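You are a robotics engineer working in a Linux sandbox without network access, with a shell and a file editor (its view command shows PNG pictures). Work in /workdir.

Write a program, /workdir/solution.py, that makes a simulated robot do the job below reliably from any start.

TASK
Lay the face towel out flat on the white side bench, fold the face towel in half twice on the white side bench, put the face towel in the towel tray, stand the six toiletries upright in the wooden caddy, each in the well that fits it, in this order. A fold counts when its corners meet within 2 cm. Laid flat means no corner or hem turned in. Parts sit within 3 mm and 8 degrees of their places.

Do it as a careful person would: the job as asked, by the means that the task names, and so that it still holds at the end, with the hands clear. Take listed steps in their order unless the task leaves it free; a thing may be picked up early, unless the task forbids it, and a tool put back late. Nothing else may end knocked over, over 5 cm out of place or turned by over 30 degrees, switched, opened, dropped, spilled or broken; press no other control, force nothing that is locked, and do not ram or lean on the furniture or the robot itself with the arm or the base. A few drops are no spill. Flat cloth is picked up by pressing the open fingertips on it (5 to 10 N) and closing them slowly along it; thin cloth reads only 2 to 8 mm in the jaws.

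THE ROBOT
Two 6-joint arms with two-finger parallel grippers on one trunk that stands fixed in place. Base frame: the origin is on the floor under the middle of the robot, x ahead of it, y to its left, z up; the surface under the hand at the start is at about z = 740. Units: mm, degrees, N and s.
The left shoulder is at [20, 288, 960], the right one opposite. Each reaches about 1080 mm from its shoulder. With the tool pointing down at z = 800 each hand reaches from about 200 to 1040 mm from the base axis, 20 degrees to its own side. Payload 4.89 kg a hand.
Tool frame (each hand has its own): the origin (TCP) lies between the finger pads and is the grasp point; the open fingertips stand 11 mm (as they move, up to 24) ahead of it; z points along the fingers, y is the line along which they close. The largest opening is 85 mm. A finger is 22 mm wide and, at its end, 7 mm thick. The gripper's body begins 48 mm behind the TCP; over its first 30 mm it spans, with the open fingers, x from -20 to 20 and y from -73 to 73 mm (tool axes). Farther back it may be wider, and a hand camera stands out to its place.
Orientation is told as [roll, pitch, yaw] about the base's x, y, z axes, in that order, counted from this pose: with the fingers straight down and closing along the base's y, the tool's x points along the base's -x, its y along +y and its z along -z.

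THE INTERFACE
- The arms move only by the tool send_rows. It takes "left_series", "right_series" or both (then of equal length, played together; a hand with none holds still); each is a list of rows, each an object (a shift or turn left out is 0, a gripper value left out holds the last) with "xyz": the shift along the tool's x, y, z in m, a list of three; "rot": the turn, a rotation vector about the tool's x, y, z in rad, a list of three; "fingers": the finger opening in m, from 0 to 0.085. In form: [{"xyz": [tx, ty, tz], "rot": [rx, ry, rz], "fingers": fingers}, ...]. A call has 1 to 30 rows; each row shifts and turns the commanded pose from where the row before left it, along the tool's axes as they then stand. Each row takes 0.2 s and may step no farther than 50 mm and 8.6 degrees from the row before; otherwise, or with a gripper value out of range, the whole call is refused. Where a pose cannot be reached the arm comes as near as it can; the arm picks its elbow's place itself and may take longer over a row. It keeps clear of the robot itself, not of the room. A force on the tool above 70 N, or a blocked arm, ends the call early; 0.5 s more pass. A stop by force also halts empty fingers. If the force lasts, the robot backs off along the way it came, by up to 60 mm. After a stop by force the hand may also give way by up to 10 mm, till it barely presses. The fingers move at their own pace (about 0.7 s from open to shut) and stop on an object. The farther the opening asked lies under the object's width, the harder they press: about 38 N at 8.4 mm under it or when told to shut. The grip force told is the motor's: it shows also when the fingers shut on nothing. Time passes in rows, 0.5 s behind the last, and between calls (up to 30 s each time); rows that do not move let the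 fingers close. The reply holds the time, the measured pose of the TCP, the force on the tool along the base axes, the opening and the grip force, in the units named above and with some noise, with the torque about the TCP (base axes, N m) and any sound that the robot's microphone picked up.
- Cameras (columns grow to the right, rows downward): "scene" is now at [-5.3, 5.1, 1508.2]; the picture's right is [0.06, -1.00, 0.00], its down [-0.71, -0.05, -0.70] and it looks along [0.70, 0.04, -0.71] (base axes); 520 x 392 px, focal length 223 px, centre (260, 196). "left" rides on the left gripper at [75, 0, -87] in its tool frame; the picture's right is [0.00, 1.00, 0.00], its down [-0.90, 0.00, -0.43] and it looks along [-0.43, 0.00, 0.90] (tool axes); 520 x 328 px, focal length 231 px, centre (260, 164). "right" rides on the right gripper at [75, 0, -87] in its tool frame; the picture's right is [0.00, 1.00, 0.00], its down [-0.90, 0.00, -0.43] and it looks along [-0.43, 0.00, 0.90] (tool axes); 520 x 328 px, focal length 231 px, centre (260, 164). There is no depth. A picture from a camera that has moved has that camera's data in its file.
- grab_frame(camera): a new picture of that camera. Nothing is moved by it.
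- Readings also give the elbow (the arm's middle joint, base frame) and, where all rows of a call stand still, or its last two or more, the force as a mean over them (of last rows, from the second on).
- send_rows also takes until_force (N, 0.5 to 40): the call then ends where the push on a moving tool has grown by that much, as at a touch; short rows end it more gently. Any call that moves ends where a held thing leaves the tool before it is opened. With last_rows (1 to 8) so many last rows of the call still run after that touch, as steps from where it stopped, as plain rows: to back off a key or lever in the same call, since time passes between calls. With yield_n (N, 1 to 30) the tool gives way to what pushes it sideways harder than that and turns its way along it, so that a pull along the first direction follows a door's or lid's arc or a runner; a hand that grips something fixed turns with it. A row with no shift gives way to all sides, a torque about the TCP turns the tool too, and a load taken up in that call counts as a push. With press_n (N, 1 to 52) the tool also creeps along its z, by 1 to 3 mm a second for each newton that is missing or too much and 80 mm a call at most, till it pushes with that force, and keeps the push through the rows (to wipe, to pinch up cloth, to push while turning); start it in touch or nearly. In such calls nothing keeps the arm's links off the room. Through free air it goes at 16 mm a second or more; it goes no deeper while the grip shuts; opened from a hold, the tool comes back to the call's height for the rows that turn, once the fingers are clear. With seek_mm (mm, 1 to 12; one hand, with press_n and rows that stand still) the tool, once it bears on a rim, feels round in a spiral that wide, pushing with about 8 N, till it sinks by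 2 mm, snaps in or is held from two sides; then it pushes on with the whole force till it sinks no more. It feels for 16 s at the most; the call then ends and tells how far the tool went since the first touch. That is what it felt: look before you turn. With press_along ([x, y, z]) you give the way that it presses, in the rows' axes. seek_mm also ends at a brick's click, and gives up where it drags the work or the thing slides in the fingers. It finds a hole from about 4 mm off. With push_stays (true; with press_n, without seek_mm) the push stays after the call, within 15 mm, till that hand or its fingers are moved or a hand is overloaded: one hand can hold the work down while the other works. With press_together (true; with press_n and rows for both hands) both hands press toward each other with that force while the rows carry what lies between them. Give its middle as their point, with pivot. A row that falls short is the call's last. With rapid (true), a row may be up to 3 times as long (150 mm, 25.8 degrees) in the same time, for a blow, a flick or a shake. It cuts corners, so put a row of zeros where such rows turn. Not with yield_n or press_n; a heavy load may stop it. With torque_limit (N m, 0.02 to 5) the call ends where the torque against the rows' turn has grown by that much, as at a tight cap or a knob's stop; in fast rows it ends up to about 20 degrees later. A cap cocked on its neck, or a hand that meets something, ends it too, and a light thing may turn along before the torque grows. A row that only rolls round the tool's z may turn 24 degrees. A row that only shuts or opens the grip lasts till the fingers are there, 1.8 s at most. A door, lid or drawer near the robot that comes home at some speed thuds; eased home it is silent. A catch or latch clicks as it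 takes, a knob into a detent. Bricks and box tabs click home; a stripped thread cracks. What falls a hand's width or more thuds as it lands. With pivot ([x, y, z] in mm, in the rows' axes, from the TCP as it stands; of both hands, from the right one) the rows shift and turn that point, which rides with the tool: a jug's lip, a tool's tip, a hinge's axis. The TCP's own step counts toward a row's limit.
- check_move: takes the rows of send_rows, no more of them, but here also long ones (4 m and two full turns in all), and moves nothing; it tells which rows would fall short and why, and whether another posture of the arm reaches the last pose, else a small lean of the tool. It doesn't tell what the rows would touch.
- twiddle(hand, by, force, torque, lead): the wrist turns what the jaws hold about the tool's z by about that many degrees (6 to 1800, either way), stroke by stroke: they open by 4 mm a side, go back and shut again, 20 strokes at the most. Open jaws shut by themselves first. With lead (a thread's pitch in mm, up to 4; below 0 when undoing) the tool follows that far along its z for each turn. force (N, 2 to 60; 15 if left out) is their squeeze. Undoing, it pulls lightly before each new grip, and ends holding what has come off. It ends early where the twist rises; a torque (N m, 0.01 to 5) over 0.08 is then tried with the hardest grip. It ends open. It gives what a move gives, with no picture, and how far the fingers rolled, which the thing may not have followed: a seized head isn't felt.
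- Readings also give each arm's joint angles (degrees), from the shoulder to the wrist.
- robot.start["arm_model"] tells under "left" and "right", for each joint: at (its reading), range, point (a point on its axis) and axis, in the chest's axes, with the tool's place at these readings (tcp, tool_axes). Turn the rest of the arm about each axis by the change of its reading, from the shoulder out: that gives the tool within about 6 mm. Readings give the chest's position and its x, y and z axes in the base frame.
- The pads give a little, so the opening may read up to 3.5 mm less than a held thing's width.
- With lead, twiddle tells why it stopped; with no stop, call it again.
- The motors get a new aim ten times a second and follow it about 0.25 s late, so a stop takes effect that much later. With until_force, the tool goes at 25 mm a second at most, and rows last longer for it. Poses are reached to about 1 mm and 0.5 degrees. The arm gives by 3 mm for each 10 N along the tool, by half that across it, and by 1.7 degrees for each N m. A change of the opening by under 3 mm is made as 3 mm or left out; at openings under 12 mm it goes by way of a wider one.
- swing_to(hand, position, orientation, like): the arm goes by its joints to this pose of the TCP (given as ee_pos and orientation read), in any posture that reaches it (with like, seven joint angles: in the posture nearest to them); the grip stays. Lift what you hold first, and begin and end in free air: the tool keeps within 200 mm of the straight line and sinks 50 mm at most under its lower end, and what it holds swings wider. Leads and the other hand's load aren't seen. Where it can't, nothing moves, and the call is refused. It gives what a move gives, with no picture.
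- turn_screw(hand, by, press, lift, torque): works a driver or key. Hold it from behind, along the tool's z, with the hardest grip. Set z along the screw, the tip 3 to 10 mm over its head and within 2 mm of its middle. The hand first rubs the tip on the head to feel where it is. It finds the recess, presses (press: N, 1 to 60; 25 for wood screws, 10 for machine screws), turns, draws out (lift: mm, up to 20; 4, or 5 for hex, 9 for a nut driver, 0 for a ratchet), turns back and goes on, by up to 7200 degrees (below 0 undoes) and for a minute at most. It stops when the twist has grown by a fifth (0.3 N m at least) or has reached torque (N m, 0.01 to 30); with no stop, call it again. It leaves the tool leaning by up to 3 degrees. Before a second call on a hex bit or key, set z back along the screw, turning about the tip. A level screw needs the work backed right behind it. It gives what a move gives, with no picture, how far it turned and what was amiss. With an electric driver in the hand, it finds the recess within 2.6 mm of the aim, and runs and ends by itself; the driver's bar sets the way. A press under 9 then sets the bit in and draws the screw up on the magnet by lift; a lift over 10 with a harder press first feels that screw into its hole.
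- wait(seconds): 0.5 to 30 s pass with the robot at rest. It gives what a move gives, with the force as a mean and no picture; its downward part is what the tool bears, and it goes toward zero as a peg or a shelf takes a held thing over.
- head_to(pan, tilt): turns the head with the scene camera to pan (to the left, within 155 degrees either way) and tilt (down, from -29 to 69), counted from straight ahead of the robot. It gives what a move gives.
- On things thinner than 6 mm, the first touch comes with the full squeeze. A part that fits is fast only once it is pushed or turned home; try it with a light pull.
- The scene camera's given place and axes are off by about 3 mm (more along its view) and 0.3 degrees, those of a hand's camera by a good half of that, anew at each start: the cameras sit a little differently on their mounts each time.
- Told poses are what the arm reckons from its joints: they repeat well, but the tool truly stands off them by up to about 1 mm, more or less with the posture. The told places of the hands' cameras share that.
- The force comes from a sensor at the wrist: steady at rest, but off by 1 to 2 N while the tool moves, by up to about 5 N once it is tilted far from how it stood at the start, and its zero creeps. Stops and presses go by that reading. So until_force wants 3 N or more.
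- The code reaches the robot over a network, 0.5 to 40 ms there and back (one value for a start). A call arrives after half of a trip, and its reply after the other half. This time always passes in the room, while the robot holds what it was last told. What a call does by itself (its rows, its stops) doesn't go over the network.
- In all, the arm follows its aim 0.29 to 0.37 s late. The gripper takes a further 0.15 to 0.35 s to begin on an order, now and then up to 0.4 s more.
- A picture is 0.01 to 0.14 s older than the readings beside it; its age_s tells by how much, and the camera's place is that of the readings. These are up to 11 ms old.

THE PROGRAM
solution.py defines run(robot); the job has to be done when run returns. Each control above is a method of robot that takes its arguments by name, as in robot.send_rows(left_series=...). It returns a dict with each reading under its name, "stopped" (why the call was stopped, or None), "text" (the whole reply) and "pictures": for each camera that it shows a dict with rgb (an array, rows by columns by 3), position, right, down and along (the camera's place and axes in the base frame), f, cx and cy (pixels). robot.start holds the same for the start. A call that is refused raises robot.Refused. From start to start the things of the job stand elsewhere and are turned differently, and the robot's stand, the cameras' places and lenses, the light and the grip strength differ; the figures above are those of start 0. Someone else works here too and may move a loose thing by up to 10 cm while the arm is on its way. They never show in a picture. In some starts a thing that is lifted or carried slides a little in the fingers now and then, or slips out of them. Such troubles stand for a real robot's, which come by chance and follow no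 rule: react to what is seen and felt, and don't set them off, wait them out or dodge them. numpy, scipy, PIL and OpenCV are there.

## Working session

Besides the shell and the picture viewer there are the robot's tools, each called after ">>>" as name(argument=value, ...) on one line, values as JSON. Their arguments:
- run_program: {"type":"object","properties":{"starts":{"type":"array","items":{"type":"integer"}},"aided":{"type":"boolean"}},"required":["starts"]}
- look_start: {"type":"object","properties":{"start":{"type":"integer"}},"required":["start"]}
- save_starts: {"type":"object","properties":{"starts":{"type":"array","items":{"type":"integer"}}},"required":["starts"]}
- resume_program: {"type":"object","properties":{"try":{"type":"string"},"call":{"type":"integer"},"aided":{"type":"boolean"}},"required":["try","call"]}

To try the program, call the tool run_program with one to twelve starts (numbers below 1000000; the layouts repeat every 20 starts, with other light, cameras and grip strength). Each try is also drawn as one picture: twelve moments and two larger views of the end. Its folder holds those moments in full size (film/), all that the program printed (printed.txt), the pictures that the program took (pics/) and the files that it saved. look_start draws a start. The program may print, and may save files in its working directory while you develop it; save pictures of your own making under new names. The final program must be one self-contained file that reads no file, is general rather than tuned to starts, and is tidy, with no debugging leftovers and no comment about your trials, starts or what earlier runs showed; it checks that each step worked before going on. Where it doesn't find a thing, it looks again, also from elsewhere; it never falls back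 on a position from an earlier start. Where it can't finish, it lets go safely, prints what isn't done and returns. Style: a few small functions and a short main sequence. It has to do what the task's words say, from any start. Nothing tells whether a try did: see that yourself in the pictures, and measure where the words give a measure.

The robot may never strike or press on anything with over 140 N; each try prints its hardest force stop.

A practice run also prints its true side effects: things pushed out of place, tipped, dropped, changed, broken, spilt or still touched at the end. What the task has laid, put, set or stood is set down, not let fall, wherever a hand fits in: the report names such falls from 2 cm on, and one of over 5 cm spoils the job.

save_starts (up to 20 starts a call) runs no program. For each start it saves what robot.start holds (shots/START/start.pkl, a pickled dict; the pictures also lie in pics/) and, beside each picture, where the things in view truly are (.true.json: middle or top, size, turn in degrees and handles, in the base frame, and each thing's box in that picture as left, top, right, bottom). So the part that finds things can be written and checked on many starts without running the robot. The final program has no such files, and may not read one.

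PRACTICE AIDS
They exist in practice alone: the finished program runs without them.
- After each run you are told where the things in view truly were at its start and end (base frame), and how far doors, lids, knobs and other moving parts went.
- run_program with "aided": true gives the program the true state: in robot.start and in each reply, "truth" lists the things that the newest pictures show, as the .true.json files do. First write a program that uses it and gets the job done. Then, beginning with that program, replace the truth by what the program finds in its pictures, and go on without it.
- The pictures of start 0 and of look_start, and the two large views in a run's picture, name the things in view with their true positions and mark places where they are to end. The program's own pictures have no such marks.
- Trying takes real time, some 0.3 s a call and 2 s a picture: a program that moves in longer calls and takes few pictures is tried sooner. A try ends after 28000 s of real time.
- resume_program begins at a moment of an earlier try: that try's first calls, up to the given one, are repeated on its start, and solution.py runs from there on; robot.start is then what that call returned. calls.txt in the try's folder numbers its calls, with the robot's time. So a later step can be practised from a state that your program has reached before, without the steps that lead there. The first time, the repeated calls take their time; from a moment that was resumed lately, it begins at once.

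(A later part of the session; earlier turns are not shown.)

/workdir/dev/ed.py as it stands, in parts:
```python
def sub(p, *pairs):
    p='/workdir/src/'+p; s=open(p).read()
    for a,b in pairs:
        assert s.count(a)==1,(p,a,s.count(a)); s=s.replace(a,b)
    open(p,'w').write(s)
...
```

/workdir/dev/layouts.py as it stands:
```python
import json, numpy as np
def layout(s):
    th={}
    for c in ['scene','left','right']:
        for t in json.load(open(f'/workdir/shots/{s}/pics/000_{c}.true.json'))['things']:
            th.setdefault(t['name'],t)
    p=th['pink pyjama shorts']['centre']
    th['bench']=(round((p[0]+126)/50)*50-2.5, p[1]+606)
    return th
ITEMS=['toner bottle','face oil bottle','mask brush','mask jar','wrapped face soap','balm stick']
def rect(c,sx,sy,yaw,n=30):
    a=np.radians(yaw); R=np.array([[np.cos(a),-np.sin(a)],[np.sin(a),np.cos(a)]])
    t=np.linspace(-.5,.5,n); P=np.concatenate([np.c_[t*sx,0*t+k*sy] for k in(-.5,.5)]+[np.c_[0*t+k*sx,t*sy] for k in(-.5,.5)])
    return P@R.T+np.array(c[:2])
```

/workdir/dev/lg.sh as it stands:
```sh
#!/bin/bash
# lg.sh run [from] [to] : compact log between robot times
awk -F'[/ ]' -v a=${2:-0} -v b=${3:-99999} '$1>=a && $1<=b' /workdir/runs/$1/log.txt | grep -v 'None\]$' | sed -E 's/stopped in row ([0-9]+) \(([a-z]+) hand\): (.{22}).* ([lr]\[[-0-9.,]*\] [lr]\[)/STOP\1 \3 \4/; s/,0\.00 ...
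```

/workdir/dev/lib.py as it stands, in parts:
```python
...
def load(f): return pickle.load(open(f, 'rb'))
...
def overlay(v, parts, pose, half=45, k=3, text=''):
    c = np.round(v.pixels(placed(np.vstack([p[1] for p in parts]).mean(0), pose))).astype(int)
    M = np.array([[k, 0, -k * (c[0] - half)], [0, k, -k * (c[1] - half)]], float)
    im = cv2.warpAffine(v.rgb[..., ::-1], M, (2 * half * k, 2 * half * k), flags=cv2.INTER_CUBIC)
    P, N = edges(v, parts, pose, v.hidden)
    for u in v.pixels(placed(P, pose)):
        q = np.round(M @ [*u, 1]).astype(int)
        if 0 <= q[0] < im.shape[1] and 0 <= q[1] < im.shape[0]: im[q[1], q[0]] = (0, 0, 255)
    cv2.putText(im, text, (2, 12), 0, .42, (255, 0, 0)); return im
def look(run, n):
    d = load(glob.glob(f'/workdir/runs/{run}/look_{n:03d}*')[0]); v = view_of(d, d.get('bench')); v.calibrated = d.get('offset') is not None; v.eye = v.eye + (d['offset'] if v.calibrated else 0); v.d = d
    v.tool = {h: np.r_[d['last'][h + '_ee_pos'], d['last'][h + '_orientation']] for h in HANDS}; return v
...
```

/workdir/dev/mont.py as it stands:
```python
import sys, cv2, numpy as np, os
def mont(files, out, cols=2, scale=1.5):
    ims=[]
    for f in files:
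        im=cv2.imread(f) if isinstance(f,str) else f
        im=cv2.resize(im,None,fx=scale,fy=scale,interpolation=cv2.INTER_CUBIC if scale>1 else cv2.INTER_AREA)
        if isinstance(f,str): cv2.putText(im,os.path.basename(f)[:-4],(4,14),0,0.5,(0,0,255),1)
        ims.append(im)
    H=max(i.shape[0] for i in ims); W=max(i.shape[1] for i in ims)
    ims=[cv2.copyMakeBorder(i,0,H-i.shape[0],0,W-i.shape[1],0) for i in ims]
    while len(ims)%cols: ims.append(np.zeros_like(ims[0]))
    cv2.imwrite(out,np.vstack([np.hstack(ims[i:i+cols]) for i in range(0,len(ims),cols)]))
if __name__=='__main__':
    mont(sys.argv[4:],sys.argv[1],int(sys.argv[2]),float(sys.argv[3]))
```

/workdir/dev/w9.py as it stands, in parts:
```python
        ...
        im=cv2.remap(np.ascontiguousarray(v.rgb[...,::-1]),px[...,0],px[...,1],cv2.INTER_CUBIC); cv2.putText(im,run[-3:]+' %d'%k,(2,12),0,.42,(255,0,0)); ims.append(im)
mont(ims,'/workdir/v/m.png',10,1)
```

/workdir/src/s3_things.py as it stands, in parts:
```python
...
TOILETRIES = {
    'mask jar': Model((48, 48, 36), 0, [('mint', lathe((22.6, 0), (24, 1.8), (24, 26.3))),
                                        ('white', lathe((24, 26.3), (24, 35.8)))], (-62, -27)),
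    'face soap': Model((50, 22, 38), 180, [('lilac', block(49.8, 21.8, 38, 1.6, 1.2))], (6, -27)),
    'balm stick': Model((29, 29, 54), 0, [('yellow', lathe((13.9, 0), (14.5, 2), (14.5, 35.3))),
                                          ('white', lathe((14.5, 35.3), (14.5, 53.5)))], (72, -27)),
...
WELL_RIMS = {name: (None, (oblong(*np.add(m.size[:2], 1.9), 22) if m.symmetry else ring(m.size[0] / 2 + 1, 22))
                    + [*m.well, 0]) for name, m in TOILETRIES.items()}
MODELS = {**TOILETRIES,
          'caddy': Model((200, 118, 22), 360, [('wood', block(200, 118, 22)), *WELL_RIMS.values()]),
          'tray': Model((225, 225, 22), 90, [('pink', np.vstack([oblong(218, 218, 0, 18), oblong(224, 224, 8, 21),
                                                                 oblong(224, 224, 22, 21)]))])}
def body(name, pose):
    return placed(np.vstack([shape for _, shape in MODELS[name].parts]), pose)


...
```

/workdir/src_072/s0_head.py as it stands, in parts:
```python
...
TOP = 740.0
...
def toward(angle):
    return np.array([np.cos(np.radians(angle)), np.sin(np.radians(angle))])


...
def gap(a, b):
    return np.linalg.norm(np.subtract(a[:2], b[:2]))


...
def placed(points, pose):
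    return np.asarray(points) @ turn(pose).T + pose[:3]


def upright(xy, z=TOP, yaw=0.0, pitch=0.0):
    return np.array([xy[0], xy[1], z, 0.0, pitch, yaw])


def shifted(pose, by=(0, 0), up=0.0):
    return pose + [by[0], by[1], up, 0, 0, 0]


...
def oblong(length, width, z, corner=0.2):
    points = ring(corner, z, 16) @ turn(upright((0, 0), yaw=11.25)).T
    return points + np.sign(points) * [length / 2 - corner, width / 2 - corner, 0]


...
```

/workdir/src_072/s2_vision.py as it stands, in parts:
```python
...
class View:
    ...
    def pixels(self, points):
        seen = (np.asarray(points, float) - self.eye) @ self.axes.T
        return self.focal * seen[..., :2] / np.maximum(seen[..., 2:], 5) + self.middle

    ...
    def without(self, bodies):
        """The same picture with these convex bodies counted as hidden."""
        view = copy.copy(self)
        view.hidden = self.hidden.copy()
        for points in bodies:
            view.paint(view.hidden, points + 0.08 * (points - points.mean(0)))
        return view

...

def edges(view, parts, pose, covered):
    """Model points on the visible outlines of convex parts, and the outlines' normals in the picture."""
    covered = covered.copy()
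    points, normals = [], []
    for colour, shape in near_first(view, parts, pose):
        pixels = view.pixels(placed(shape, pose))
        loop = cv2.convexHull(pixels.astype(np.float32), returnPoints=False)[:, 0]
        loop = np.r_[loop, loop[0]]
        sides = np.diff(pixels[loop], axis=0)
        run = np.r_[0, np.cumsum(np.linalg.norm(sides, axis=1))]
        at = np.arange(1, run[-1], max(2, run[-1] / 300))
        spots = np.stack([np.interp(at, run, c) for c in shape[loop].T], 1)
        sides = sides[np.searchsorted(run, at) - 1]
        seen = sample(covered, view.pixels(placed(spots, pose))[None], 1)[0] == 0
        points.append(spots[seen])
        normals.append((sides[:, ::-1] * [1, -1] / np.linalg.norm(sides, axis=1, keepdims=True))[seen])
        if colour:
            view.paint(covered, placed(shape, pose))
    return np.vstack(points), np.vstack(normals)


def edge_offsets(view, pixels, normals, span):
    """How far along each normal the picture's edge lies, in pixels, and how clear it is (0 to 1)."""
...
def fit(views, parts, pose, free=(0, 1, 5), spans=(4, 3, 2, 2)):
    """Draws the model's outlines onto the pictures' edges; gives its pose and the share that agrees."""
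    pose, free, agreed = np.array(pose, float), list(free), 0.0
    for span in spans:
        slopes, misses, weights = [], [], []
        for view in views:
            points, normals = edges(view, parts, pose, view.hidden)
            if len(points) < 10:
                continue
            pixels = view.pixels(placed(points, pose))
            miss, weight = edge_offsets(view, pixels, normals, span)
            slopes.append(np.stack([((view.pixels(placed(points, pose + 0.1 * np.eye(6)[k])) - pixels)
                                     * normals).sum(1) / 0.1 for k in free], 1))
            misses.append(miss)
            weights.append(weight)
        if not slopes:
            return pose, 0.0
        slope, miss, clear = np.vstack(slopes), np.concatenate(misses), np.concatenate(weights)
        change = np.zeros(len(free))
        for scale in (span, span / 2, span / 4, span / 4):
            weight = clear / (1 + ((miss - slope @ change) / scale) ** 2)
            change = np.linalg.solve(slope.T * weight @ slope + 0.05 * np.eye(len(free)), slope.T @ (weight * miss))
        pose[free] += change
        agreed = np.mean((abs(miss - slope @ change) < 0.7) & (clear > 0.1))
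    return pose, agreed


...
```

```bash
cd /workdir; dev/lg.sh 073_start318 820 1010 | grep -v 'move \|travel\|lowered' | cut -c1-110 | head -50; echo; dev/lg.sh 073_start320 350 800 | grep -v 'move \|travel\|find\|order\|look' | cut -c1-110 | awk '!/lowered/ || /\[0,0\]/' | head -60
```

```text
823 gripped mask brush 21.5
824 look 115 right
824 held mask brush [3.9,0.65,43.8] 0.86 0.43 [-0.05,0.29]
832 look 116 right
832 hover mask brush 0.00 [0.00,0,-0.36] 0.89 0.89
832 caddy [-0.26,-4.8,0,0,0,-0.01] 0.71
852 look 117 right
852 hover mask brush 0.00 [0.00,0,-0.40] 0.62 0.62
852 caddy [0.31,0.13,0,0,0,-0.03] 0.80
871 look 118 right
871 hover mask brush 0.00 [0.00,0,-0.17] 0.86 0.86
871 caddy [-0.19,-0.19,0,0,0,0.04] 0.83
890 look 119 right
890 hover mask brush 0.00 [0.00,0,-0.40] 0.61 0.61
890 caddy [0.16,0.23,0,0,0,0] 0.77
916 aside [-0.36,-0.26,-0.16,0.20,0.40,0.30] 21.5
920 look 120 right
920 find mask brush [0.47,[711,49.8,740,0,0,0]]
920 order [4,[mask brush,toner bottle]] 3
920 plan mask brush 7.6 22 [709,49.8,785,0,-8.0,0]
926 look 121 right
926 find mask brush [0.57,[711,50.1,740,0,0,0]]
932 gripped mask brush 21.5
933 look 122 right
933 held mask brush [4.2,-0.45,43.4] 0.81 0.40 [-0.10,0.03]
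942 look 123 right
942 hover mask brush 0.00 [0.00,0,-0.14] 0.63 0.63
942 caddy [-0.19,-0.09,0,0,0,0] 0.80
959 look 124 right
959 hover mask brush 0.00 [0.00,0,-0.11] 0.69 0.69
959 caddy [-0.08,-0.13,0,0,0,-0.03] 0.80
978 look 125 right
978 hover mask brush 0.00 [0.00,0,-0.07] 0.66 0.66
978 caddy [0.27,-0.02,0,0,0,0.02] 0.80
997 look 126 right
997 hover mask brush 0.00 [0.00,0,-0.38] 0.66 0.66
997 caddy [0.21,0.02,0,0,0,0.01] 0.78

353 calibrate right [2.1,-0.34,-3.0,912,-158] [0.06,0.06,0,-0.02,-0.13,-0.11,-0.04,0.08,0.11]
353 plan mask jar 6.8 48 [711,-221,783,0,-16.0,15.0]
365 gripped mask jar 48.0
366 held mask jar [7.5,-0.16,42.4] 0.90 0.88 [0.59,-0.22]
374 hover mask jar 0.00 [0.00,0,-0.01] 0.93 0.93
374 caddy [0.18,-0.23,0,0,0,0.27] 0.96
378 lowered [0,0] [-0.80,-0.42,-0.21] [0.90,-0.40,1.1]
382 inwell mask jar [0.92,0.87] [0.80,0.43] [[978,-175,767],-47]
382 plan face soap 6.6 22 [617,-366,785,0,8.0,-124]
394 gripped face soap 22.1
395 held face soap [-4.1,-0.62,43.9] 0.98 0.97 [-0.57,0.21]
408 hover face soap 0.00 [0.00,0,0.64] 0.96 0.96
408 caddy [0.34,-0.26,0,0,0,0.07] 0.95
412 lowered [0,0] [0.38,0.10,0.67] [0.40,0,0.30]
416 inwell face soap [0.92,0.78] [0.76,0.25] [[926,-133,768],-38]
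416 plan balm stick 8.8 29 [607,-255,783,0,0,15.0]
428 gripped balm stick 29.1
429 held balm stick [-0.71,0.07,42.6] 0.93 0.90 [0.59,-0.18]
437 hover balm stick 0.00 [0.00,0,0.44] 0.84 0.84
437 caddy [0.30,0.17,0,0,0,0.03] 0.99
441 lowered [0,0] [-0.03,-0.17,0.30] [0.50,0.20,0.50]
444 inwell balm stick [0.88,0.76] [0.65,0.23] [[874,-92,776],24]
444 plan face oil 8.6 28 [871,-343,783,0,0,34.1]
455 gripped face oil 28.0
456 held face oil [0.45,0.60,42.5] 0.73 0.62 [-0.45,0.10]
462 hover face oil 0.00 [0.00,0,0.29] 0.82 0.82
462 caddy [-0.02,0.02,0,0,0,-0.03] 0.72
466 lowered [0,0] [0.28,-0.71,0.42] [-0.20,0.10,2.5]
470 inwell face oil [0.68,0.59] [0.38,0.23] [[897,-184,786],-38]
470 plan mask brush 8.0 22 [633,-191,785,0,-8.0,0]
479 gripped mask brush 22.1
480 held mask brush [3.9,-0.17,43.8] 0.96 0.49 [0.10,-0.70]
487 hover mask brush 0.00 [0.00,0,-0.20] 0.79 0.79
487 caddy [0.12,0.06,0,0,0,0.02] 0.99
491 lowered [0,0] [-0.67,0.25,-0.32] [0.20,-0.60,0.80]
495 inwell mask brush [0.91,0.68] [0.61,0.33] [[842,-140,788],-2]
495 plan toner bottle 6.1 36 [689,-362,793,0,-16.0,0]
505 gripped toner bottle 36.0
506 held toner bottle [10.0,0.37,52.3] 0.97 0.94 [0.53,-0.46]
513 hover toner bottle 0.00 [0.00,0,-0.26] 0.98 0.98
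513 caddy [-4.3,2.8,0,0,0,-0.05] 0.72
517 lowered [0,0] [0.12,0.02,13.0] [0.70,-0.30,1.1]
534 hover toner bottle 0.00 [0.00,0,0.09] 1.0 1.0
534 caddy [1.0,-0.58,0,0,0,0.02] 0.75
536 lowered [0,0] [-0.09,-0.26,13.3] [-0.20,0.10,1.4]
551 hover toner bottle 0.00 [0.00,0,-0.27] 0.97 0.97
551 caddy [-0.37,0.10,0,0,0,0.01] 0.72
555 lowered [0,0] [-0.35,-0.18,12.8] [0.10,0.20,1.2]
570 hover toner bottle 0.00 [0.00,0,-0.28] 0.99 0.99
570 caddy [0.24,-0.11,0,0,0,-0.00] 0.73
573 lowered [0,0] [-0.33,-0.09,13.0] [-0.60,0.40,1.7]
595 aside [0.12,0.11,0.12,-0.20,-0.30,-0.00] 36.0
598 plan toner bottle 6.1 36 [729,-1.4,793,0,-16.0,0]
609 gripped toner bottle 36.0
610 held toner bottle [10.4,0.21,52.0] 0.99 0.73 [0.04,0.11]
619 hover toner bottle 0.00 [0.00,0,-0.19] 0.89 0.89
619 caddy [-0.14,0.44,0,0,0,0.03] 0.74
623 lowered [0,0] [0.07,0.55,13.3] [-0.30,0.20,1.5]
639 hover toner bottle 0.00 [0.00,0,0.04] 0.97 0.97
639 caddy [0.24,-0.18,0,0,0,-0.03] 0.78
```

```bash
cd /workdir; grep -B2 ' caddy \[-4.3' runs/073_start320/log.txt | cut -c1-100; cd dev; cat > w11.py <<'EOF'
from lib import *
def tcaddy(v):
    T=v.d['truth']; T=T.get('things',T) if isinstance(T,dict) else T
    s=[x for x in T if 'caddy' in x['name']][0]; return upright(s['centre'],TOP,s['yaw'])
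ims=[]
for run,n in (('073_start318',116),('073_start320',int(sys.argv[1]))):
    v=look(run,n); th=v.d['things']; c=th['caddy']
    w=v.without([body(k,p) for k,p in th.items() if k in TOILETRIES])
    f,ag=fit([w],MODELS['caddy'].parts,c,spans=(10,7,4,3,2,2)); f2,ag2=fit([w],MODELS['caddy'].parts,c,spans=(3,2,2))
    print(tcaddy(v),c,f,ag,f2,ag2)
    a=cv2.resize(v.rgb[...,::-1],None,fx=1.5,fy=1.5,interpolation=cv2.INTER_CUBIC); b=a.copy()
    for im,pose in ((a,c),(b,f)):
        P,N=edges(w,MODELS['caddy'].parts,pose,w.hidden)
        for u in v.pixels(placed(P,pose)): cv2.circle(im,tuple(np.round((u+.5)*1.5-.5).astype(int).tolist()),0,(0,0,255),-1)
        ims.append(im)
mont(ims,'/workdir/v/m.png',2,1)
EOF
python3 w11.py $(grep -B2 ' caddy \[-4.3' ../runs/073_start320/log.txt | head -1 | cut -d' ' -f3)
```

```text
513/889 look 80 right
513/889 hover toner bottle 0.00 [0.00,0.00,-0.26] 0.98 0.98
513/889 caddy [-4.3,2.8,0.00,0.00,0.00,-0.05] 0.72
[ 853. -195.  740.    0.    0.  -89.] [ 853.2 -195.2  740.     0.     0.   271.2] [ 852.9 -200.1  740.     0.     0.   271.1] 0.6909722222222222 [ 852.8 -194.7  740.     0.     0.   271.1] 0.852
[ 914. -158.  740.    0.    0.  141.] [ 912.9 -157.5  740.     0.     0.   141.4] [ 908.6 -154.6  740.     0.     0.   141.4] 0.6245487364620939 [ 912.5 -157.9  740.     0.     0.   141.4] 0.8202247191011236
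```

View /workdir/v/m.png

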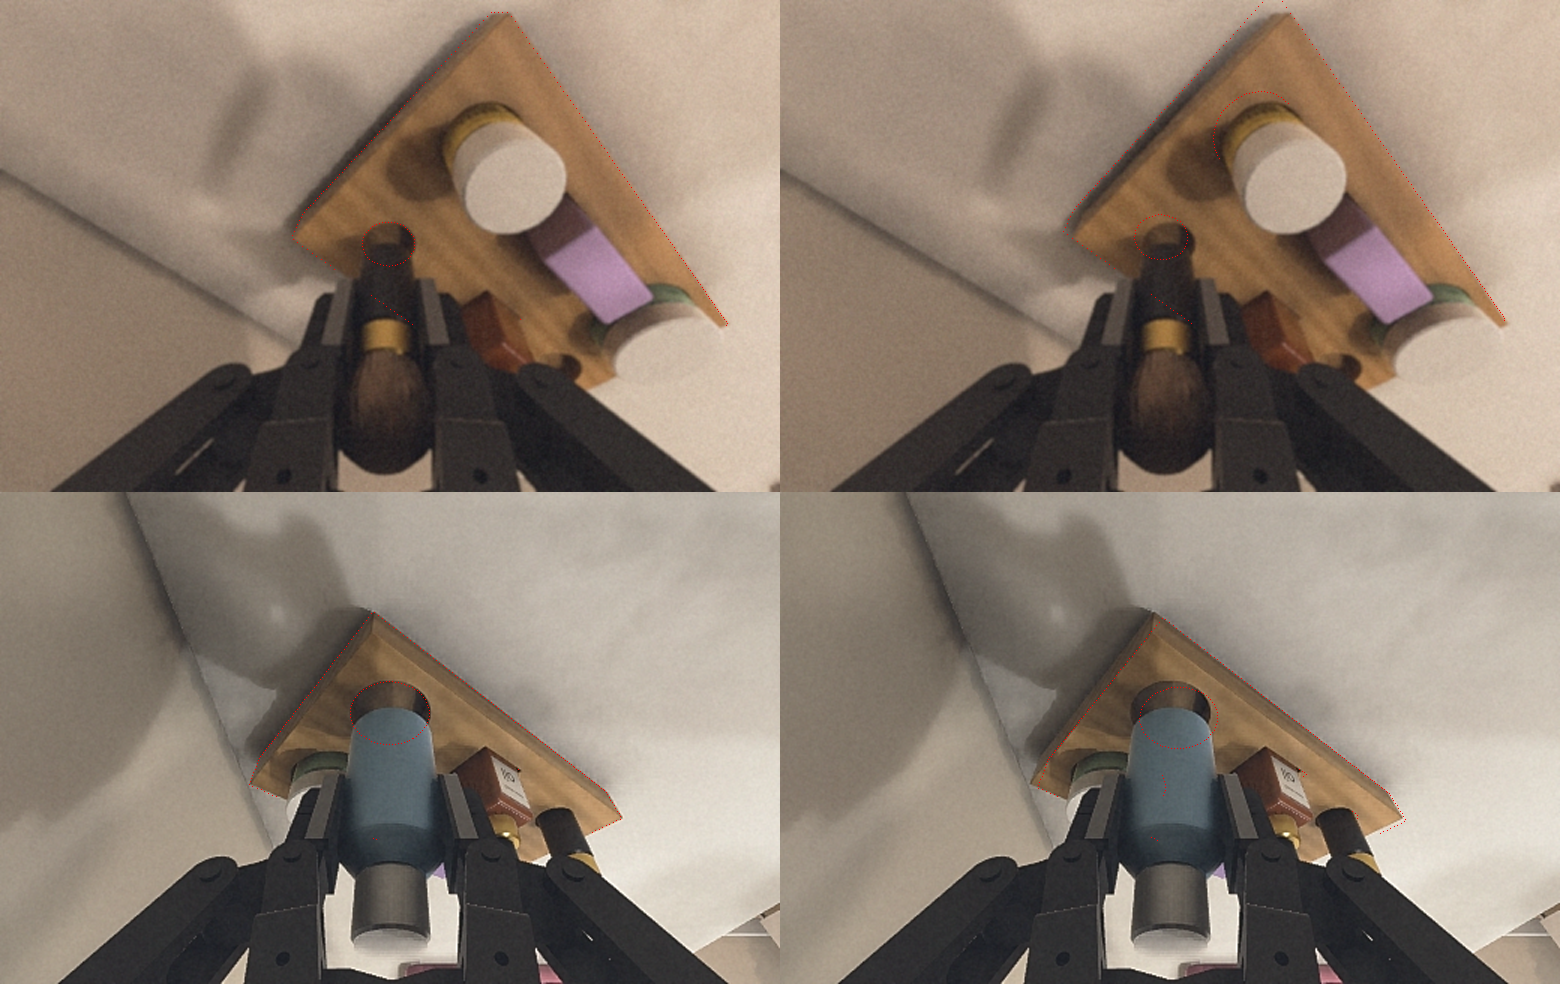

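```bash
cd /workdir/dev; cat > w12.py <<'EOF'
from lib import *
from multiprocessing import Pool
TRUE={'toner bottle':'toner bottle','face oil':'face oil bottle','mask brush':'mask brush','mask jar':'mask jar','face soap':'wrapped face soap','balm stick':'balm stick'}
P=MODELS['caddy'].parts
def old(v,k): return fit([v],P,k,spans=(10,7,4,3,2,2))
def multi(v,k):
    starts=[k]+[shifted(k,4.5*toward(k[5]+a)) for a in (0,90,180,270)]
    return max([old(v,k)]+[fit([v],P,s,spans=(3,2,2,2)) for s in starts],key=lambda f:f[1])
def one(job):
    run,n,name=job; v=look(run,n); T=v.d['truth']; T=T.get('things',T) if isinstance(T,dict) else T
    c=[x for x in T if 'caddy' in x['name']]; h=[x for x in T if x['name']==TRUE[name]]
    if not c or not h: return None
    c=upright(c[0]['centre'],TOP,c[0]['yaw']); h=h[0]; base=upright(h['centre'],h['centre'][2]-MODELS[name].size[2]/2,h['yaw'])
    th=v.d['things']; w=v.without([body(name,base)]+[body(k,p) for k,p in th.items() if k in TOILETRIES])
    ref,ag=fit([w],P,c,spans=(2,2,2)); well=lambda p: placed([*TOILETRIES[name].well,0],p)
    rim=lambda p: fit([w],[WELL_RIMS[name]],p,(0,1),(2,2))
    out=[]; rng=np.random.default_rng(n)
    for d in (0,2.5,5,8):
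        k=shifted(ref,d*toward(rng.uniform(0,360)))
        r=[]
        for f in (old,multi):
            p,a=f(w,k); q,b=rim(p); r+=[gap(well(p),well(ref)),a,gap(well(q),well(p)),b]
        out.append(r)
    return job,ag,gap(ref,c),out
jobs=[]
for a in ('065*','066*','072*','073*'):
    for r in sorted(glob.glob('/workdir/runs/'+a)):
        J=[]
        for l in open(r+'/log.txt'):
            w=l.split()
            if w[1]=='look': n=int(w[2])
            if w[1]=='hover': J.append((r.split('/')[-1],n,w[2]+' '+w[3]))
        jobs+=J[:12]
t=time.time()
with Pool(8) as p: R=[x for x in p.map(one,jobs) if x]
pickle.dump(R,open('/tmp/w12.pkl','wb')); print(len(R),time.time()-t)
A=np.array([x[3] for x in R]); print('ref agreed',np.percentile([x[1] for x in R],[0,1,5,50])*100)
for i,d in enumerate((0,2.5,5,8)):
    print(d,*['| %s bad %d bad&accepted %d rejected good %d'%(nm,(A[:,i,o]>1).sum(),((A[:,i,o]>1)&(A[:,i,o+1]>=.7)).sum(),((A[:,i,o]<=1)&(A[:,i,o+1]<.7)).sum()) for nm,o in (('old',0),('multi',4))])
for x in R:
    for i,r in enumerate(x[3]):
        if r[4]>1 and (r[5]>=.7 or i<3): print(x[0],i,'%.2f'%x[1],np.round(r[4:],2).tolist())
good=A[:,0,4]<1; print('rim shift',np.percentile(A[good,0,6],[50,90,99,100]),'rim agreed',100*np.percentile(A[good,0,7],[0,1,5,10,50]))
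EOF
nproc; OMP_NUM_THREADS=1 python3 w12.py 2>&1 | tail -50
```

```text
2
306 70.8719789981842
ref agreed [60.1 75.3 89.3 97.4]
0 | old bad 17 bad&accepted 16 rejected good 2 | multi bad 2 bad&accepted 2 rejected good 0
2.5 | old bad 14 bad&accepted 12 rejected good 2 | multi bad 0 bad&accepted 0 rejected good 2
5 | old bad 17 bad&accepted 16 rejected good 2 | multi bad 5 bad&accepted 5 rejected good 1
8 | old bad 45 bad&accepted 14 rejected good 3 | multi bad 34 bad&accepted 12 rejected good 1
('065_start119', 108, 'balm stick') 2 0.99 [3.75, 0.78, 3.97, 0.97]
('065_start119', 108, 'balm stick') 3 0.99 [3.73, 0.8, 3.95, 0.97]
('066_start239', 76, 'mask brush') 3 0.95 [5.75, 0.71, 1.19, 0.58]
('073_start318', 117, 'mask brush') 2 0.93 [5.49, 0.81, 0.19, 0.35]
('073_start318', 117, 'mask brush') 3 0.93 [4.87, 0.79, 0.98, 0.44]
('073_start318', 118, 'mask brush') 3 0.92 [4.76, 0.79, 3.02, 0.32]
('073_start318', 119, 'mask brush') 3 0.96 [5.11, 0.84, 2.67, 0.47]
('073_start318', 123, 'mask brush') 3 0.95 [4.98, 0.78, 1.05, 0.5]
('073_start318', 124, 'mask brush') 3 0.91 [5.35, 0.81, 0.68, 0.5]
('073_start318', 125, 'mask brush') 2 0.90 [4.55, 0.74, 2.2, 0.37]
('073_start318', 125, 'mask brush') 3 0.90 [4.61, 0.78, 2.33, 0.42]
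('073_start320', 82, 'toner bottle') 2 0.90 [9.79, 0.75, 0.65, 0.38]
('073_start320', 83, 'toner bottle') 3 0.93 [9.7, 0.74, 0.94, 0.3]
('073_start320', 87, 'toner bottle') 3 0.95 [4.42, 0.73, 0.56, 0.3]
('073_start328', 68, 'balm stick') 3 0.91 [8.22, 0.71, 0.29, 0.33]
('073_start328', 72, 'mask brush') 3 1.00 [3.49, 0.73, 2.95, 0.62]
('073_start328', 84, 'face oil') 0 0.60 [4.75, 0.73, 0.24, 0.47]
('073_start328', 86, 'face oil') 0 0.60 [4.54, 0.74, 0.57, 0.73]
('073_start328', 86, 'face oil') 2 0.60 [4.54, 0.74, 0.57, 0.73]
rim shift [0.2 0.4 0.6 0.7] rim agreed [  0.   78.1  88.1  91.5 100. ]
```

```bash
cd /workdir/dev; python3 - <<'EOF'
import pickle, numpy as np
R=pickle.load(open('/tmp/w12.pkl','rb'))
for x in R:
    r=x[3][0]
    if r[7]<0.86 or x[1]<0.86 or (r[0]>1 and '318' not in x[0][0] and '320' not in x[0][0]): print(x[0],'ref %.2f %.1f'%x[1:3],np.round(r,2).tolist())
EOF
cd ..;  dev/lg.sh 073_start328 420 560 | grep -v 'move None\|travel\|find\|order' | cut -c1-110 | head -60
```

```text
('065_start103', 60, 'face soap') ref 0.90 0.9 [0.01, 0.89, 0.0, 0.0, 0.01, 0.89, 0.0, 0.0]
('065_start109', 75, 'mask brush') ref 0.97 0.6 [0.0, 0.97, 0.03, 0.81, 0.0, 0.97, 0.03, 0.81]
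('065_start111', 72, 'mask brush') ref 0.90 0.2 [5.72, 0.53, 1.24, 0.4, 0.03, 0.91, 0.2, 0.96]
('065_start117', 67, 'mask jar') ref 0.86 1.1 [0.0, 0.86, 0.26, 0.98, 0.0, 0.86, 0.26, 0.98]
('065_start119', 100, 'face soap') ref 0.96 0.8 [0.01, 0.96, 0.0, 0.0, 0.0, 0.97, 0.0, 0.0]
('065_start119', 108, 'balm stick') ref 0.99 0.7 [3.76, 0.78, 3.99, 0.97, 0.01, 0.99, 0.32, 0.94]
('066_start205', 101, 'face soap') ref 0.89 0.4 [0.0, 0.9, 0.17, 0.85, 0.05, 0.92, 0.13, 0.81]
('066_start205', 113, 'mask brush') ref 0.80 1.0 [0.02, 0.83, 0.34, 1.0, 0.02, 0.83, 0.34, 1.0]
('066_start216', 59, 'mask jar') ref 0.99 1.9 [0.01, 0.98, 0.13, 0.84, 0.0, 0.99, 0.12, 0.84]
('066_start239', 76, 'mask brush') ref 0.95 0.9 [4.46, 0.82, 1.1, 0.39, 0.01, 0.95, 0.27, 1.0]
('072_start302', 62, 'mask jar') ref 0.99 0.5 [0.01, 0.99, 0.28, 0.85, 0.0, 0.99, 0.27, 0.85]
('072_start306', 78, 'face oil') ref 0.75 1.1 [0.0, 0.75, 0.1, 1.0, 0.0, 0.75, 0.1, 1.0]
('072_start310', 57, 'mask jar') ref 0.94 0.8 [0.0, 0.94, 0.42, 0.85, 0.0, 0.94, 0.41, 0.85]
('072_start312', 118, 'toner bottle') ref 0.83 1.0 [0.01, 0.84, 0.24, 0.96, 0.01, 0.84, 0.24, 0.96]
('073_start315', 64, 'face soap') ref 0.95 1.3 [0.01, 0.96, 0.29, 0.79, 0.0, 0.97, 0.29, 0.79]
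('073_start320', 72, 'face oil') ref 0.72 1.1 [0.0, 0.72, 0.04, 1.0, 0.15, 0.82, 0.18, 1.0]
('073_start328', 64, 'mask jar') ref 0.97 1.0 [0.01, 0.98, 0.17, 0.85, 0.01, 0.98, 0.17, 0.85]
('073_start328', 84, 'face oil') ref 0.60 0.4 [0.0, 0.6, 0.06, 1.0, 4.75, 0.73, 0.24, 0.47]
('073_start328', 86, 'face oil') ref 0.60 0.7 [0.01, 0.6, 0.03, 1.0, 4.54, 0.74, 0.57, 0.73]
('073_start330', 79, 'mask brush') ref 1.00 1.3 [0.01, 1.0, 0.0, 0.0, 0.01, 1.0, 0.0, 0.0]
('073_start333', 80, 'face oil') ref 0.91 0.8 [0.02, 0.92, 0.09, 0.78, 0.02, 0.92, 0.09, 0.78]
423 look 70 right
428 gripped mask brush 22.0
429 look 71 right
429 held mask brush [4.0,-0.76,43.9] 0.86 0.46 [0.23,-0.29]
438 look 72 right
438 hover mask brush 0.00 [0.00,0,0.11] 0.72 0.72
438 caddy [-0.26,0.06,0,0,0,-0.05] 1.00
442 move STOP8 the force on the tool  r[938,-129,791,-0.20,-7.8,0.10] r[-0.16,-0.40,1.7]
442 lowered [0,0] [-0.16,-0.40,0.21] [0.30,0,0.70]
445 look 73 right
445 inwell mask brush [0.87,0.55] [0.49,0.18] [[940,-129,788],-64]
445 plan toner bottle 8.8 36 [655,-236,791,0,0,0]
451 look 74 right
456 gripped toner bottle 36.1
457 look 75 right
457 held toner bottle [0.25,-1.0,51.0] 0.99 0.96 [-0.41,-0.77]
464 look 76 right
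464 hover toner bottle 0.00 [0.00,0,0.21] 1.0 1.0
464 caddy [0.49,-0.04,0,0,0,0.02] 0.99
468 lowered [0,0] [0.34,-0.11,0.19] [0.30,-0.40,2.8]
471 look 77 right
471 inwell toner bottle [0.91,0.75] [0.72,0.37] [[828,-202,791],9]
471 plan face soap 8.1 22 [729,-236,783,0,0,-86.8]
477 look 78 right
482 gripped face soap 22.0
483 look 79 right
483 held face soap [-0.19,-0.51,43.3] 0.96 0.95 [-0.95,-0.34]
492 look 80 right
492 hover face soap 0.00 [0.00,0,0.32] 0.93 0.93
492 caddy [-0.14,0.16,0,0,0,0.03] 0.99
496 lowered [0,0] [0.36,-0.11,0.64] [-0.50,0.30,4.1]
499 look 81 right
499 inwell face soap [0.93,0.78] [0.78,0.33] [[922,-210,768],33]
499 plan face oil 8.7 28 [753,-141,783,0,0,-23.8]
503 look 82 right
509 gripped face oil 27.9
510 look 83 right
510 held face oil [-0.40,-0.78,42.9] 0.77 0.70 [-0.14,-1.3]
516 look 84 right
516 hover face oil 0.00 [0.00,0,0.29] 0.74 0.74
516 caddy [-0.09,0.21,0,0,0,0.10] 0.60
519 look 85 right
524 look 86 right
524 hover face oil 0.00 [0.00,0,-0.00] 0.83 0.83
524 caddy [0.06,-0.09,0,0,0,0.06] 0.60
526 look 87 right
531 look 88 right
531 hover face oil 0.00 [0.00,0,0.15] 0.73 0.73
531 caddy [-0.07,0.14,0,0,0,0.06] 1.0
535 move STOP4 the force on the tool  r[883,-166,790,-0.50,0,33.2] r[-0.48,0.53,14.8]
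535 lowered [0,0] [-0.48,0.53,13.3] [0.10,0,0.60]
538 move STOP5 the force on the tool  r[882,-165,790,-0.50,0,33.2] r[0.12,0.61,14.9]
538 lowered [-0.60,0.92] [0.12,0.61,13.4] [0.70,-0.20,1.6]
540 move STOP5 the force on the tool  r[883,-167,790,-0.50,0,33.2] r[0.11,-0.65,14.6]
540 lowered [0.60,-0.92] [0.11,-0.65,13.1] [-0.10,0,1.3]
543 move STOP5 the force on the tool  r[882,-166,790,-0.50,0,33.2] r[0.34,0.03,14.9]
543 lowered [-0.92,-0.60] [0.34,0.03,13.4] [-0.20,-0.70,1.2]
547 move STOP8 the force on the tool  r[884,-165,790,-0.50,0,33.2] r[-0.11,0.02,1.9]
547 lowered [0.92,0.60] [-0.11,0.02,0.36] [-0.20,0.50,1.5]
551 look 89 right
```

```bash
cd /workdir/dev; cat > w13.py <<'EOF'
from lib import *
ims=[]
for run,n in (('073_start328',84),('072_start306',78),('073_start320',72),('066_start205',113)):
    v=look(run,n); th=v.d['things']; c=th['caddy']
    w=v.without([body(k,p) for k,p in th.items() if k in TOILETRIES])
    f,ag=fit([w],MODELS['caddy'].parts,c,spans=(2,2))
    im=cv2.resize(v.rgb[...,::-1],None,fx=1.5,fy=1.5,interpolation=cv2.INTER_CUBIC)
    P,N=edges(w,MODELS['caddy'].parts,f,w.hidden); px=v.pixels(placed(P,f)); m,cl=edge_offsets(w,px,N,2)
    for u,a,b in zip(px,m,cl): cv2.circle(im,tuple(np.round((u+.5)*1.5-.5).astype(int).tolist()),0,(0,255,0) if abs(a)<.7 and b>.1 else (0,0,255) if b>.1 else (255,0,0),-1)
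    ims.append(im)
mont(ims,'/workdir/v/m.png',2,1)
EOF
python3 w13.py
```

```text
(no output)
```

View /workdir/v/m.png

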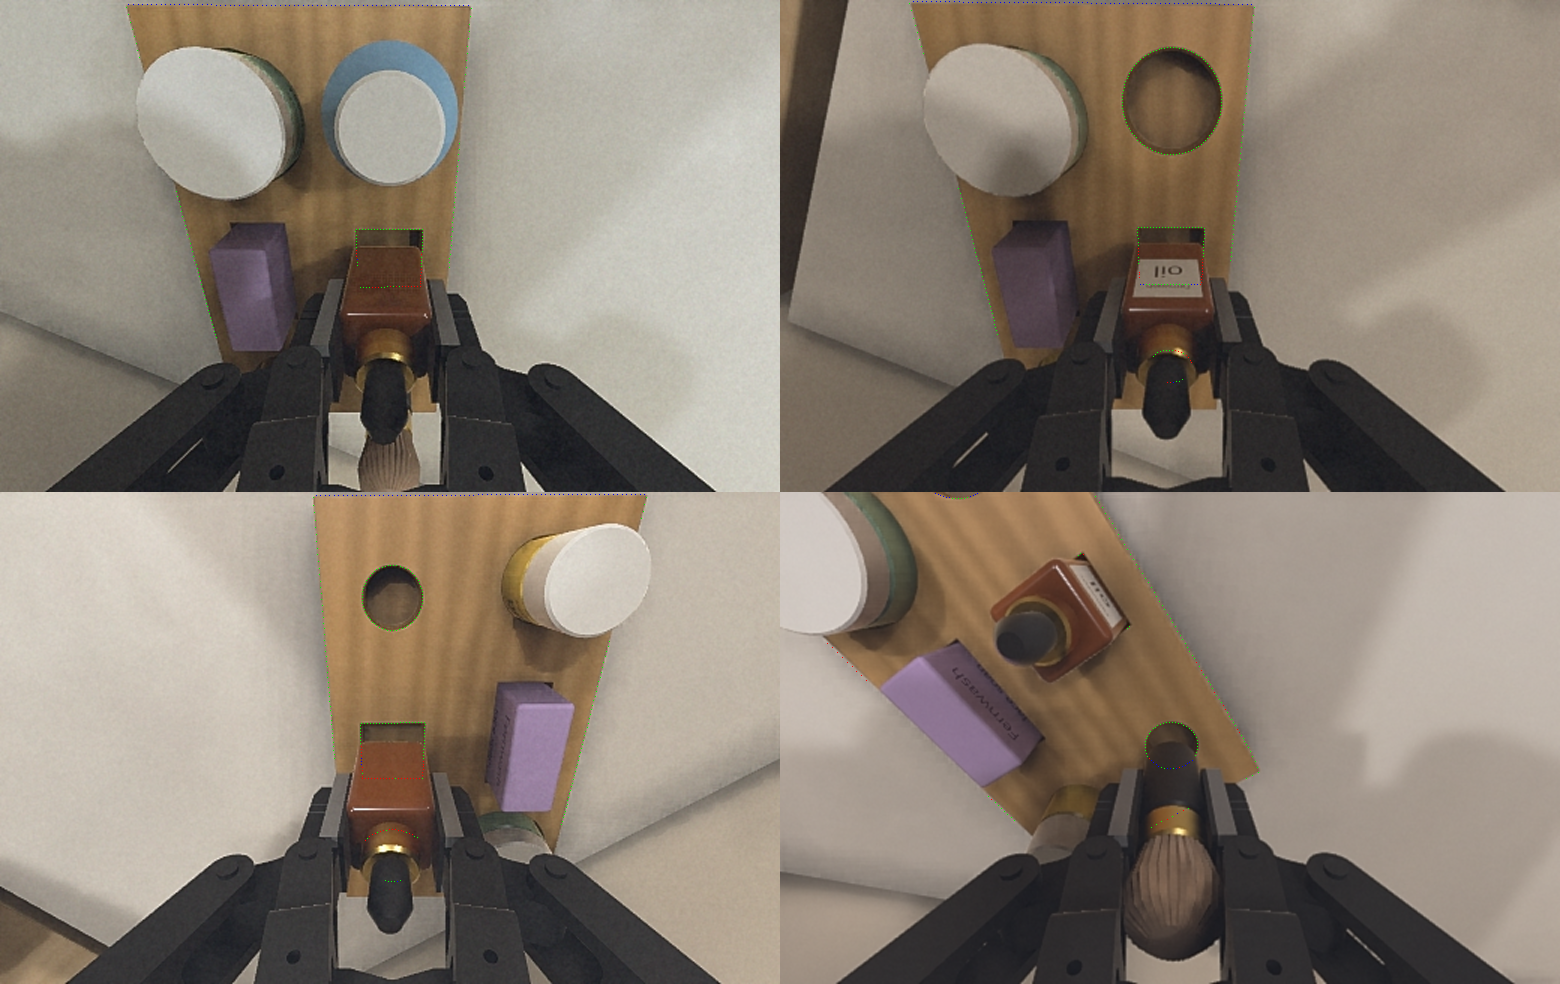

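```bash
cd /workdir/dev; cat > e76.py <<'EOF'
from ed import *
sub('s2_vision.py', ('''def edges(view, parts, pose, covered):
    """Model points on the visible outlines of convex parts, and the outlines' normals in the picture."""
    covered = covered.copy()
''','''def edges(view, parts, pose):
    """Model points on the visible outlines of convex parts, and the outlines' normals in the picture."""
    covered = np.pad(view.hidden[4:-4, 4:-4], 4, constant_values=1)
'''), ("edges(view, parts, pose, view.hidden)", "edges(view, parts, pose)"))
EOF
python3 e76.py; sed -i 's/edges(v, parts, pose, v.hidden)/edges(v, parts, pose)/' lib.py
python3 - <<'EOF'
s=open('/workdir/dev/w12.py').read()
s=s.replace("def old(v,k): return fit([v],P,k,spans=(10,7,4,3,2,2))","""P2=P+[(None,oblong(200,118,22))]
def old(v,k,P=P2):
    starts=[k]+[shifted(k,4.5*toward(k[5]+a)) for a in (0,90,180,270)]
    return max([fit([v],P,s,spans=(4,3,2,2)) for s in starts],key=lambda f:f[1])""")
s=s.replace("    return max([old(v,k)]+[fit([v],P,s,spans=(3,2,2,2)) for s in starts],key=lambda f:f[1])","    return old(v,k,P)").replace(">=.7",">=.8").replace("<.7","<.8").replace("Pool(8)","Pool(2)")
open('/workdir/dev/w12.py','w').write(s)
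EOF
OMP_NUM_THREADS=1 python3 w12.py 2>&1 | tail -40
```

```text
306 89.00061464309692
ref agreed [85.4 87.1 90.1 97.9]
0 | old bad 0 bad&accepted 0 rejected good 24 | multi bad 0 bad&accepted 0 rejected good 0
2.5 | old bad 0 bad&accepted 0 rejected good 23 | multi bad 2 bad&accepted 2 rejected good 0
5 | old bad 4 bad&accepted 0 rejected good 25 | multi bad 2 bad&accepted 1 rejected good 0
8 | old bad 94 bad&accepted 2 rejected good 16 | multi bad 73 bad&accepted 6 rejected good 10
('065_start112', 84, 'mask brush') 3 1.00 [3.89, 0.85, 4.0, 1.0]
('072_start302', 84, 'toner bottle') 3 1.00 [2.87, 0.85, 3.07, 1.0]
('072_start305', 91, 'toner bottle') 3 0.94 [4.37, 0.81, 1.3, 0.21]
('073_start318', 117, 'mask brush') 1 0.93 [5.48, 0.81, 0.18, 0.27]
('073_start318', 117, 'mask brush') 2 0.93 [5.49, 0.81, 0.23, 0.3]
('073_start318', 118, 'mask brush') 3 0.92 [4.77, 0.8, 0.1, 0.5]
('073_start318', 119, 'mask brush') 1 0.96 [5.1, 0.82, 2.35, 0.59]
('073_start318', 119, 'mask brush') 3 0.96 [5.1, 0.83, 2.54, 0.47]
('073_start318', 124, 'mask brush') 3 0.91 [5.35, 0.82, 0.74, 0.46]
('073_start318', 125, 'mask brush') 2 0.90 [4.59, 0.75, 2.73, 0.33]
rim shift [0.2 0.4 0.6 0.7] rim agreed [  0.   77.8  87.6  91.3 100. ]
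```

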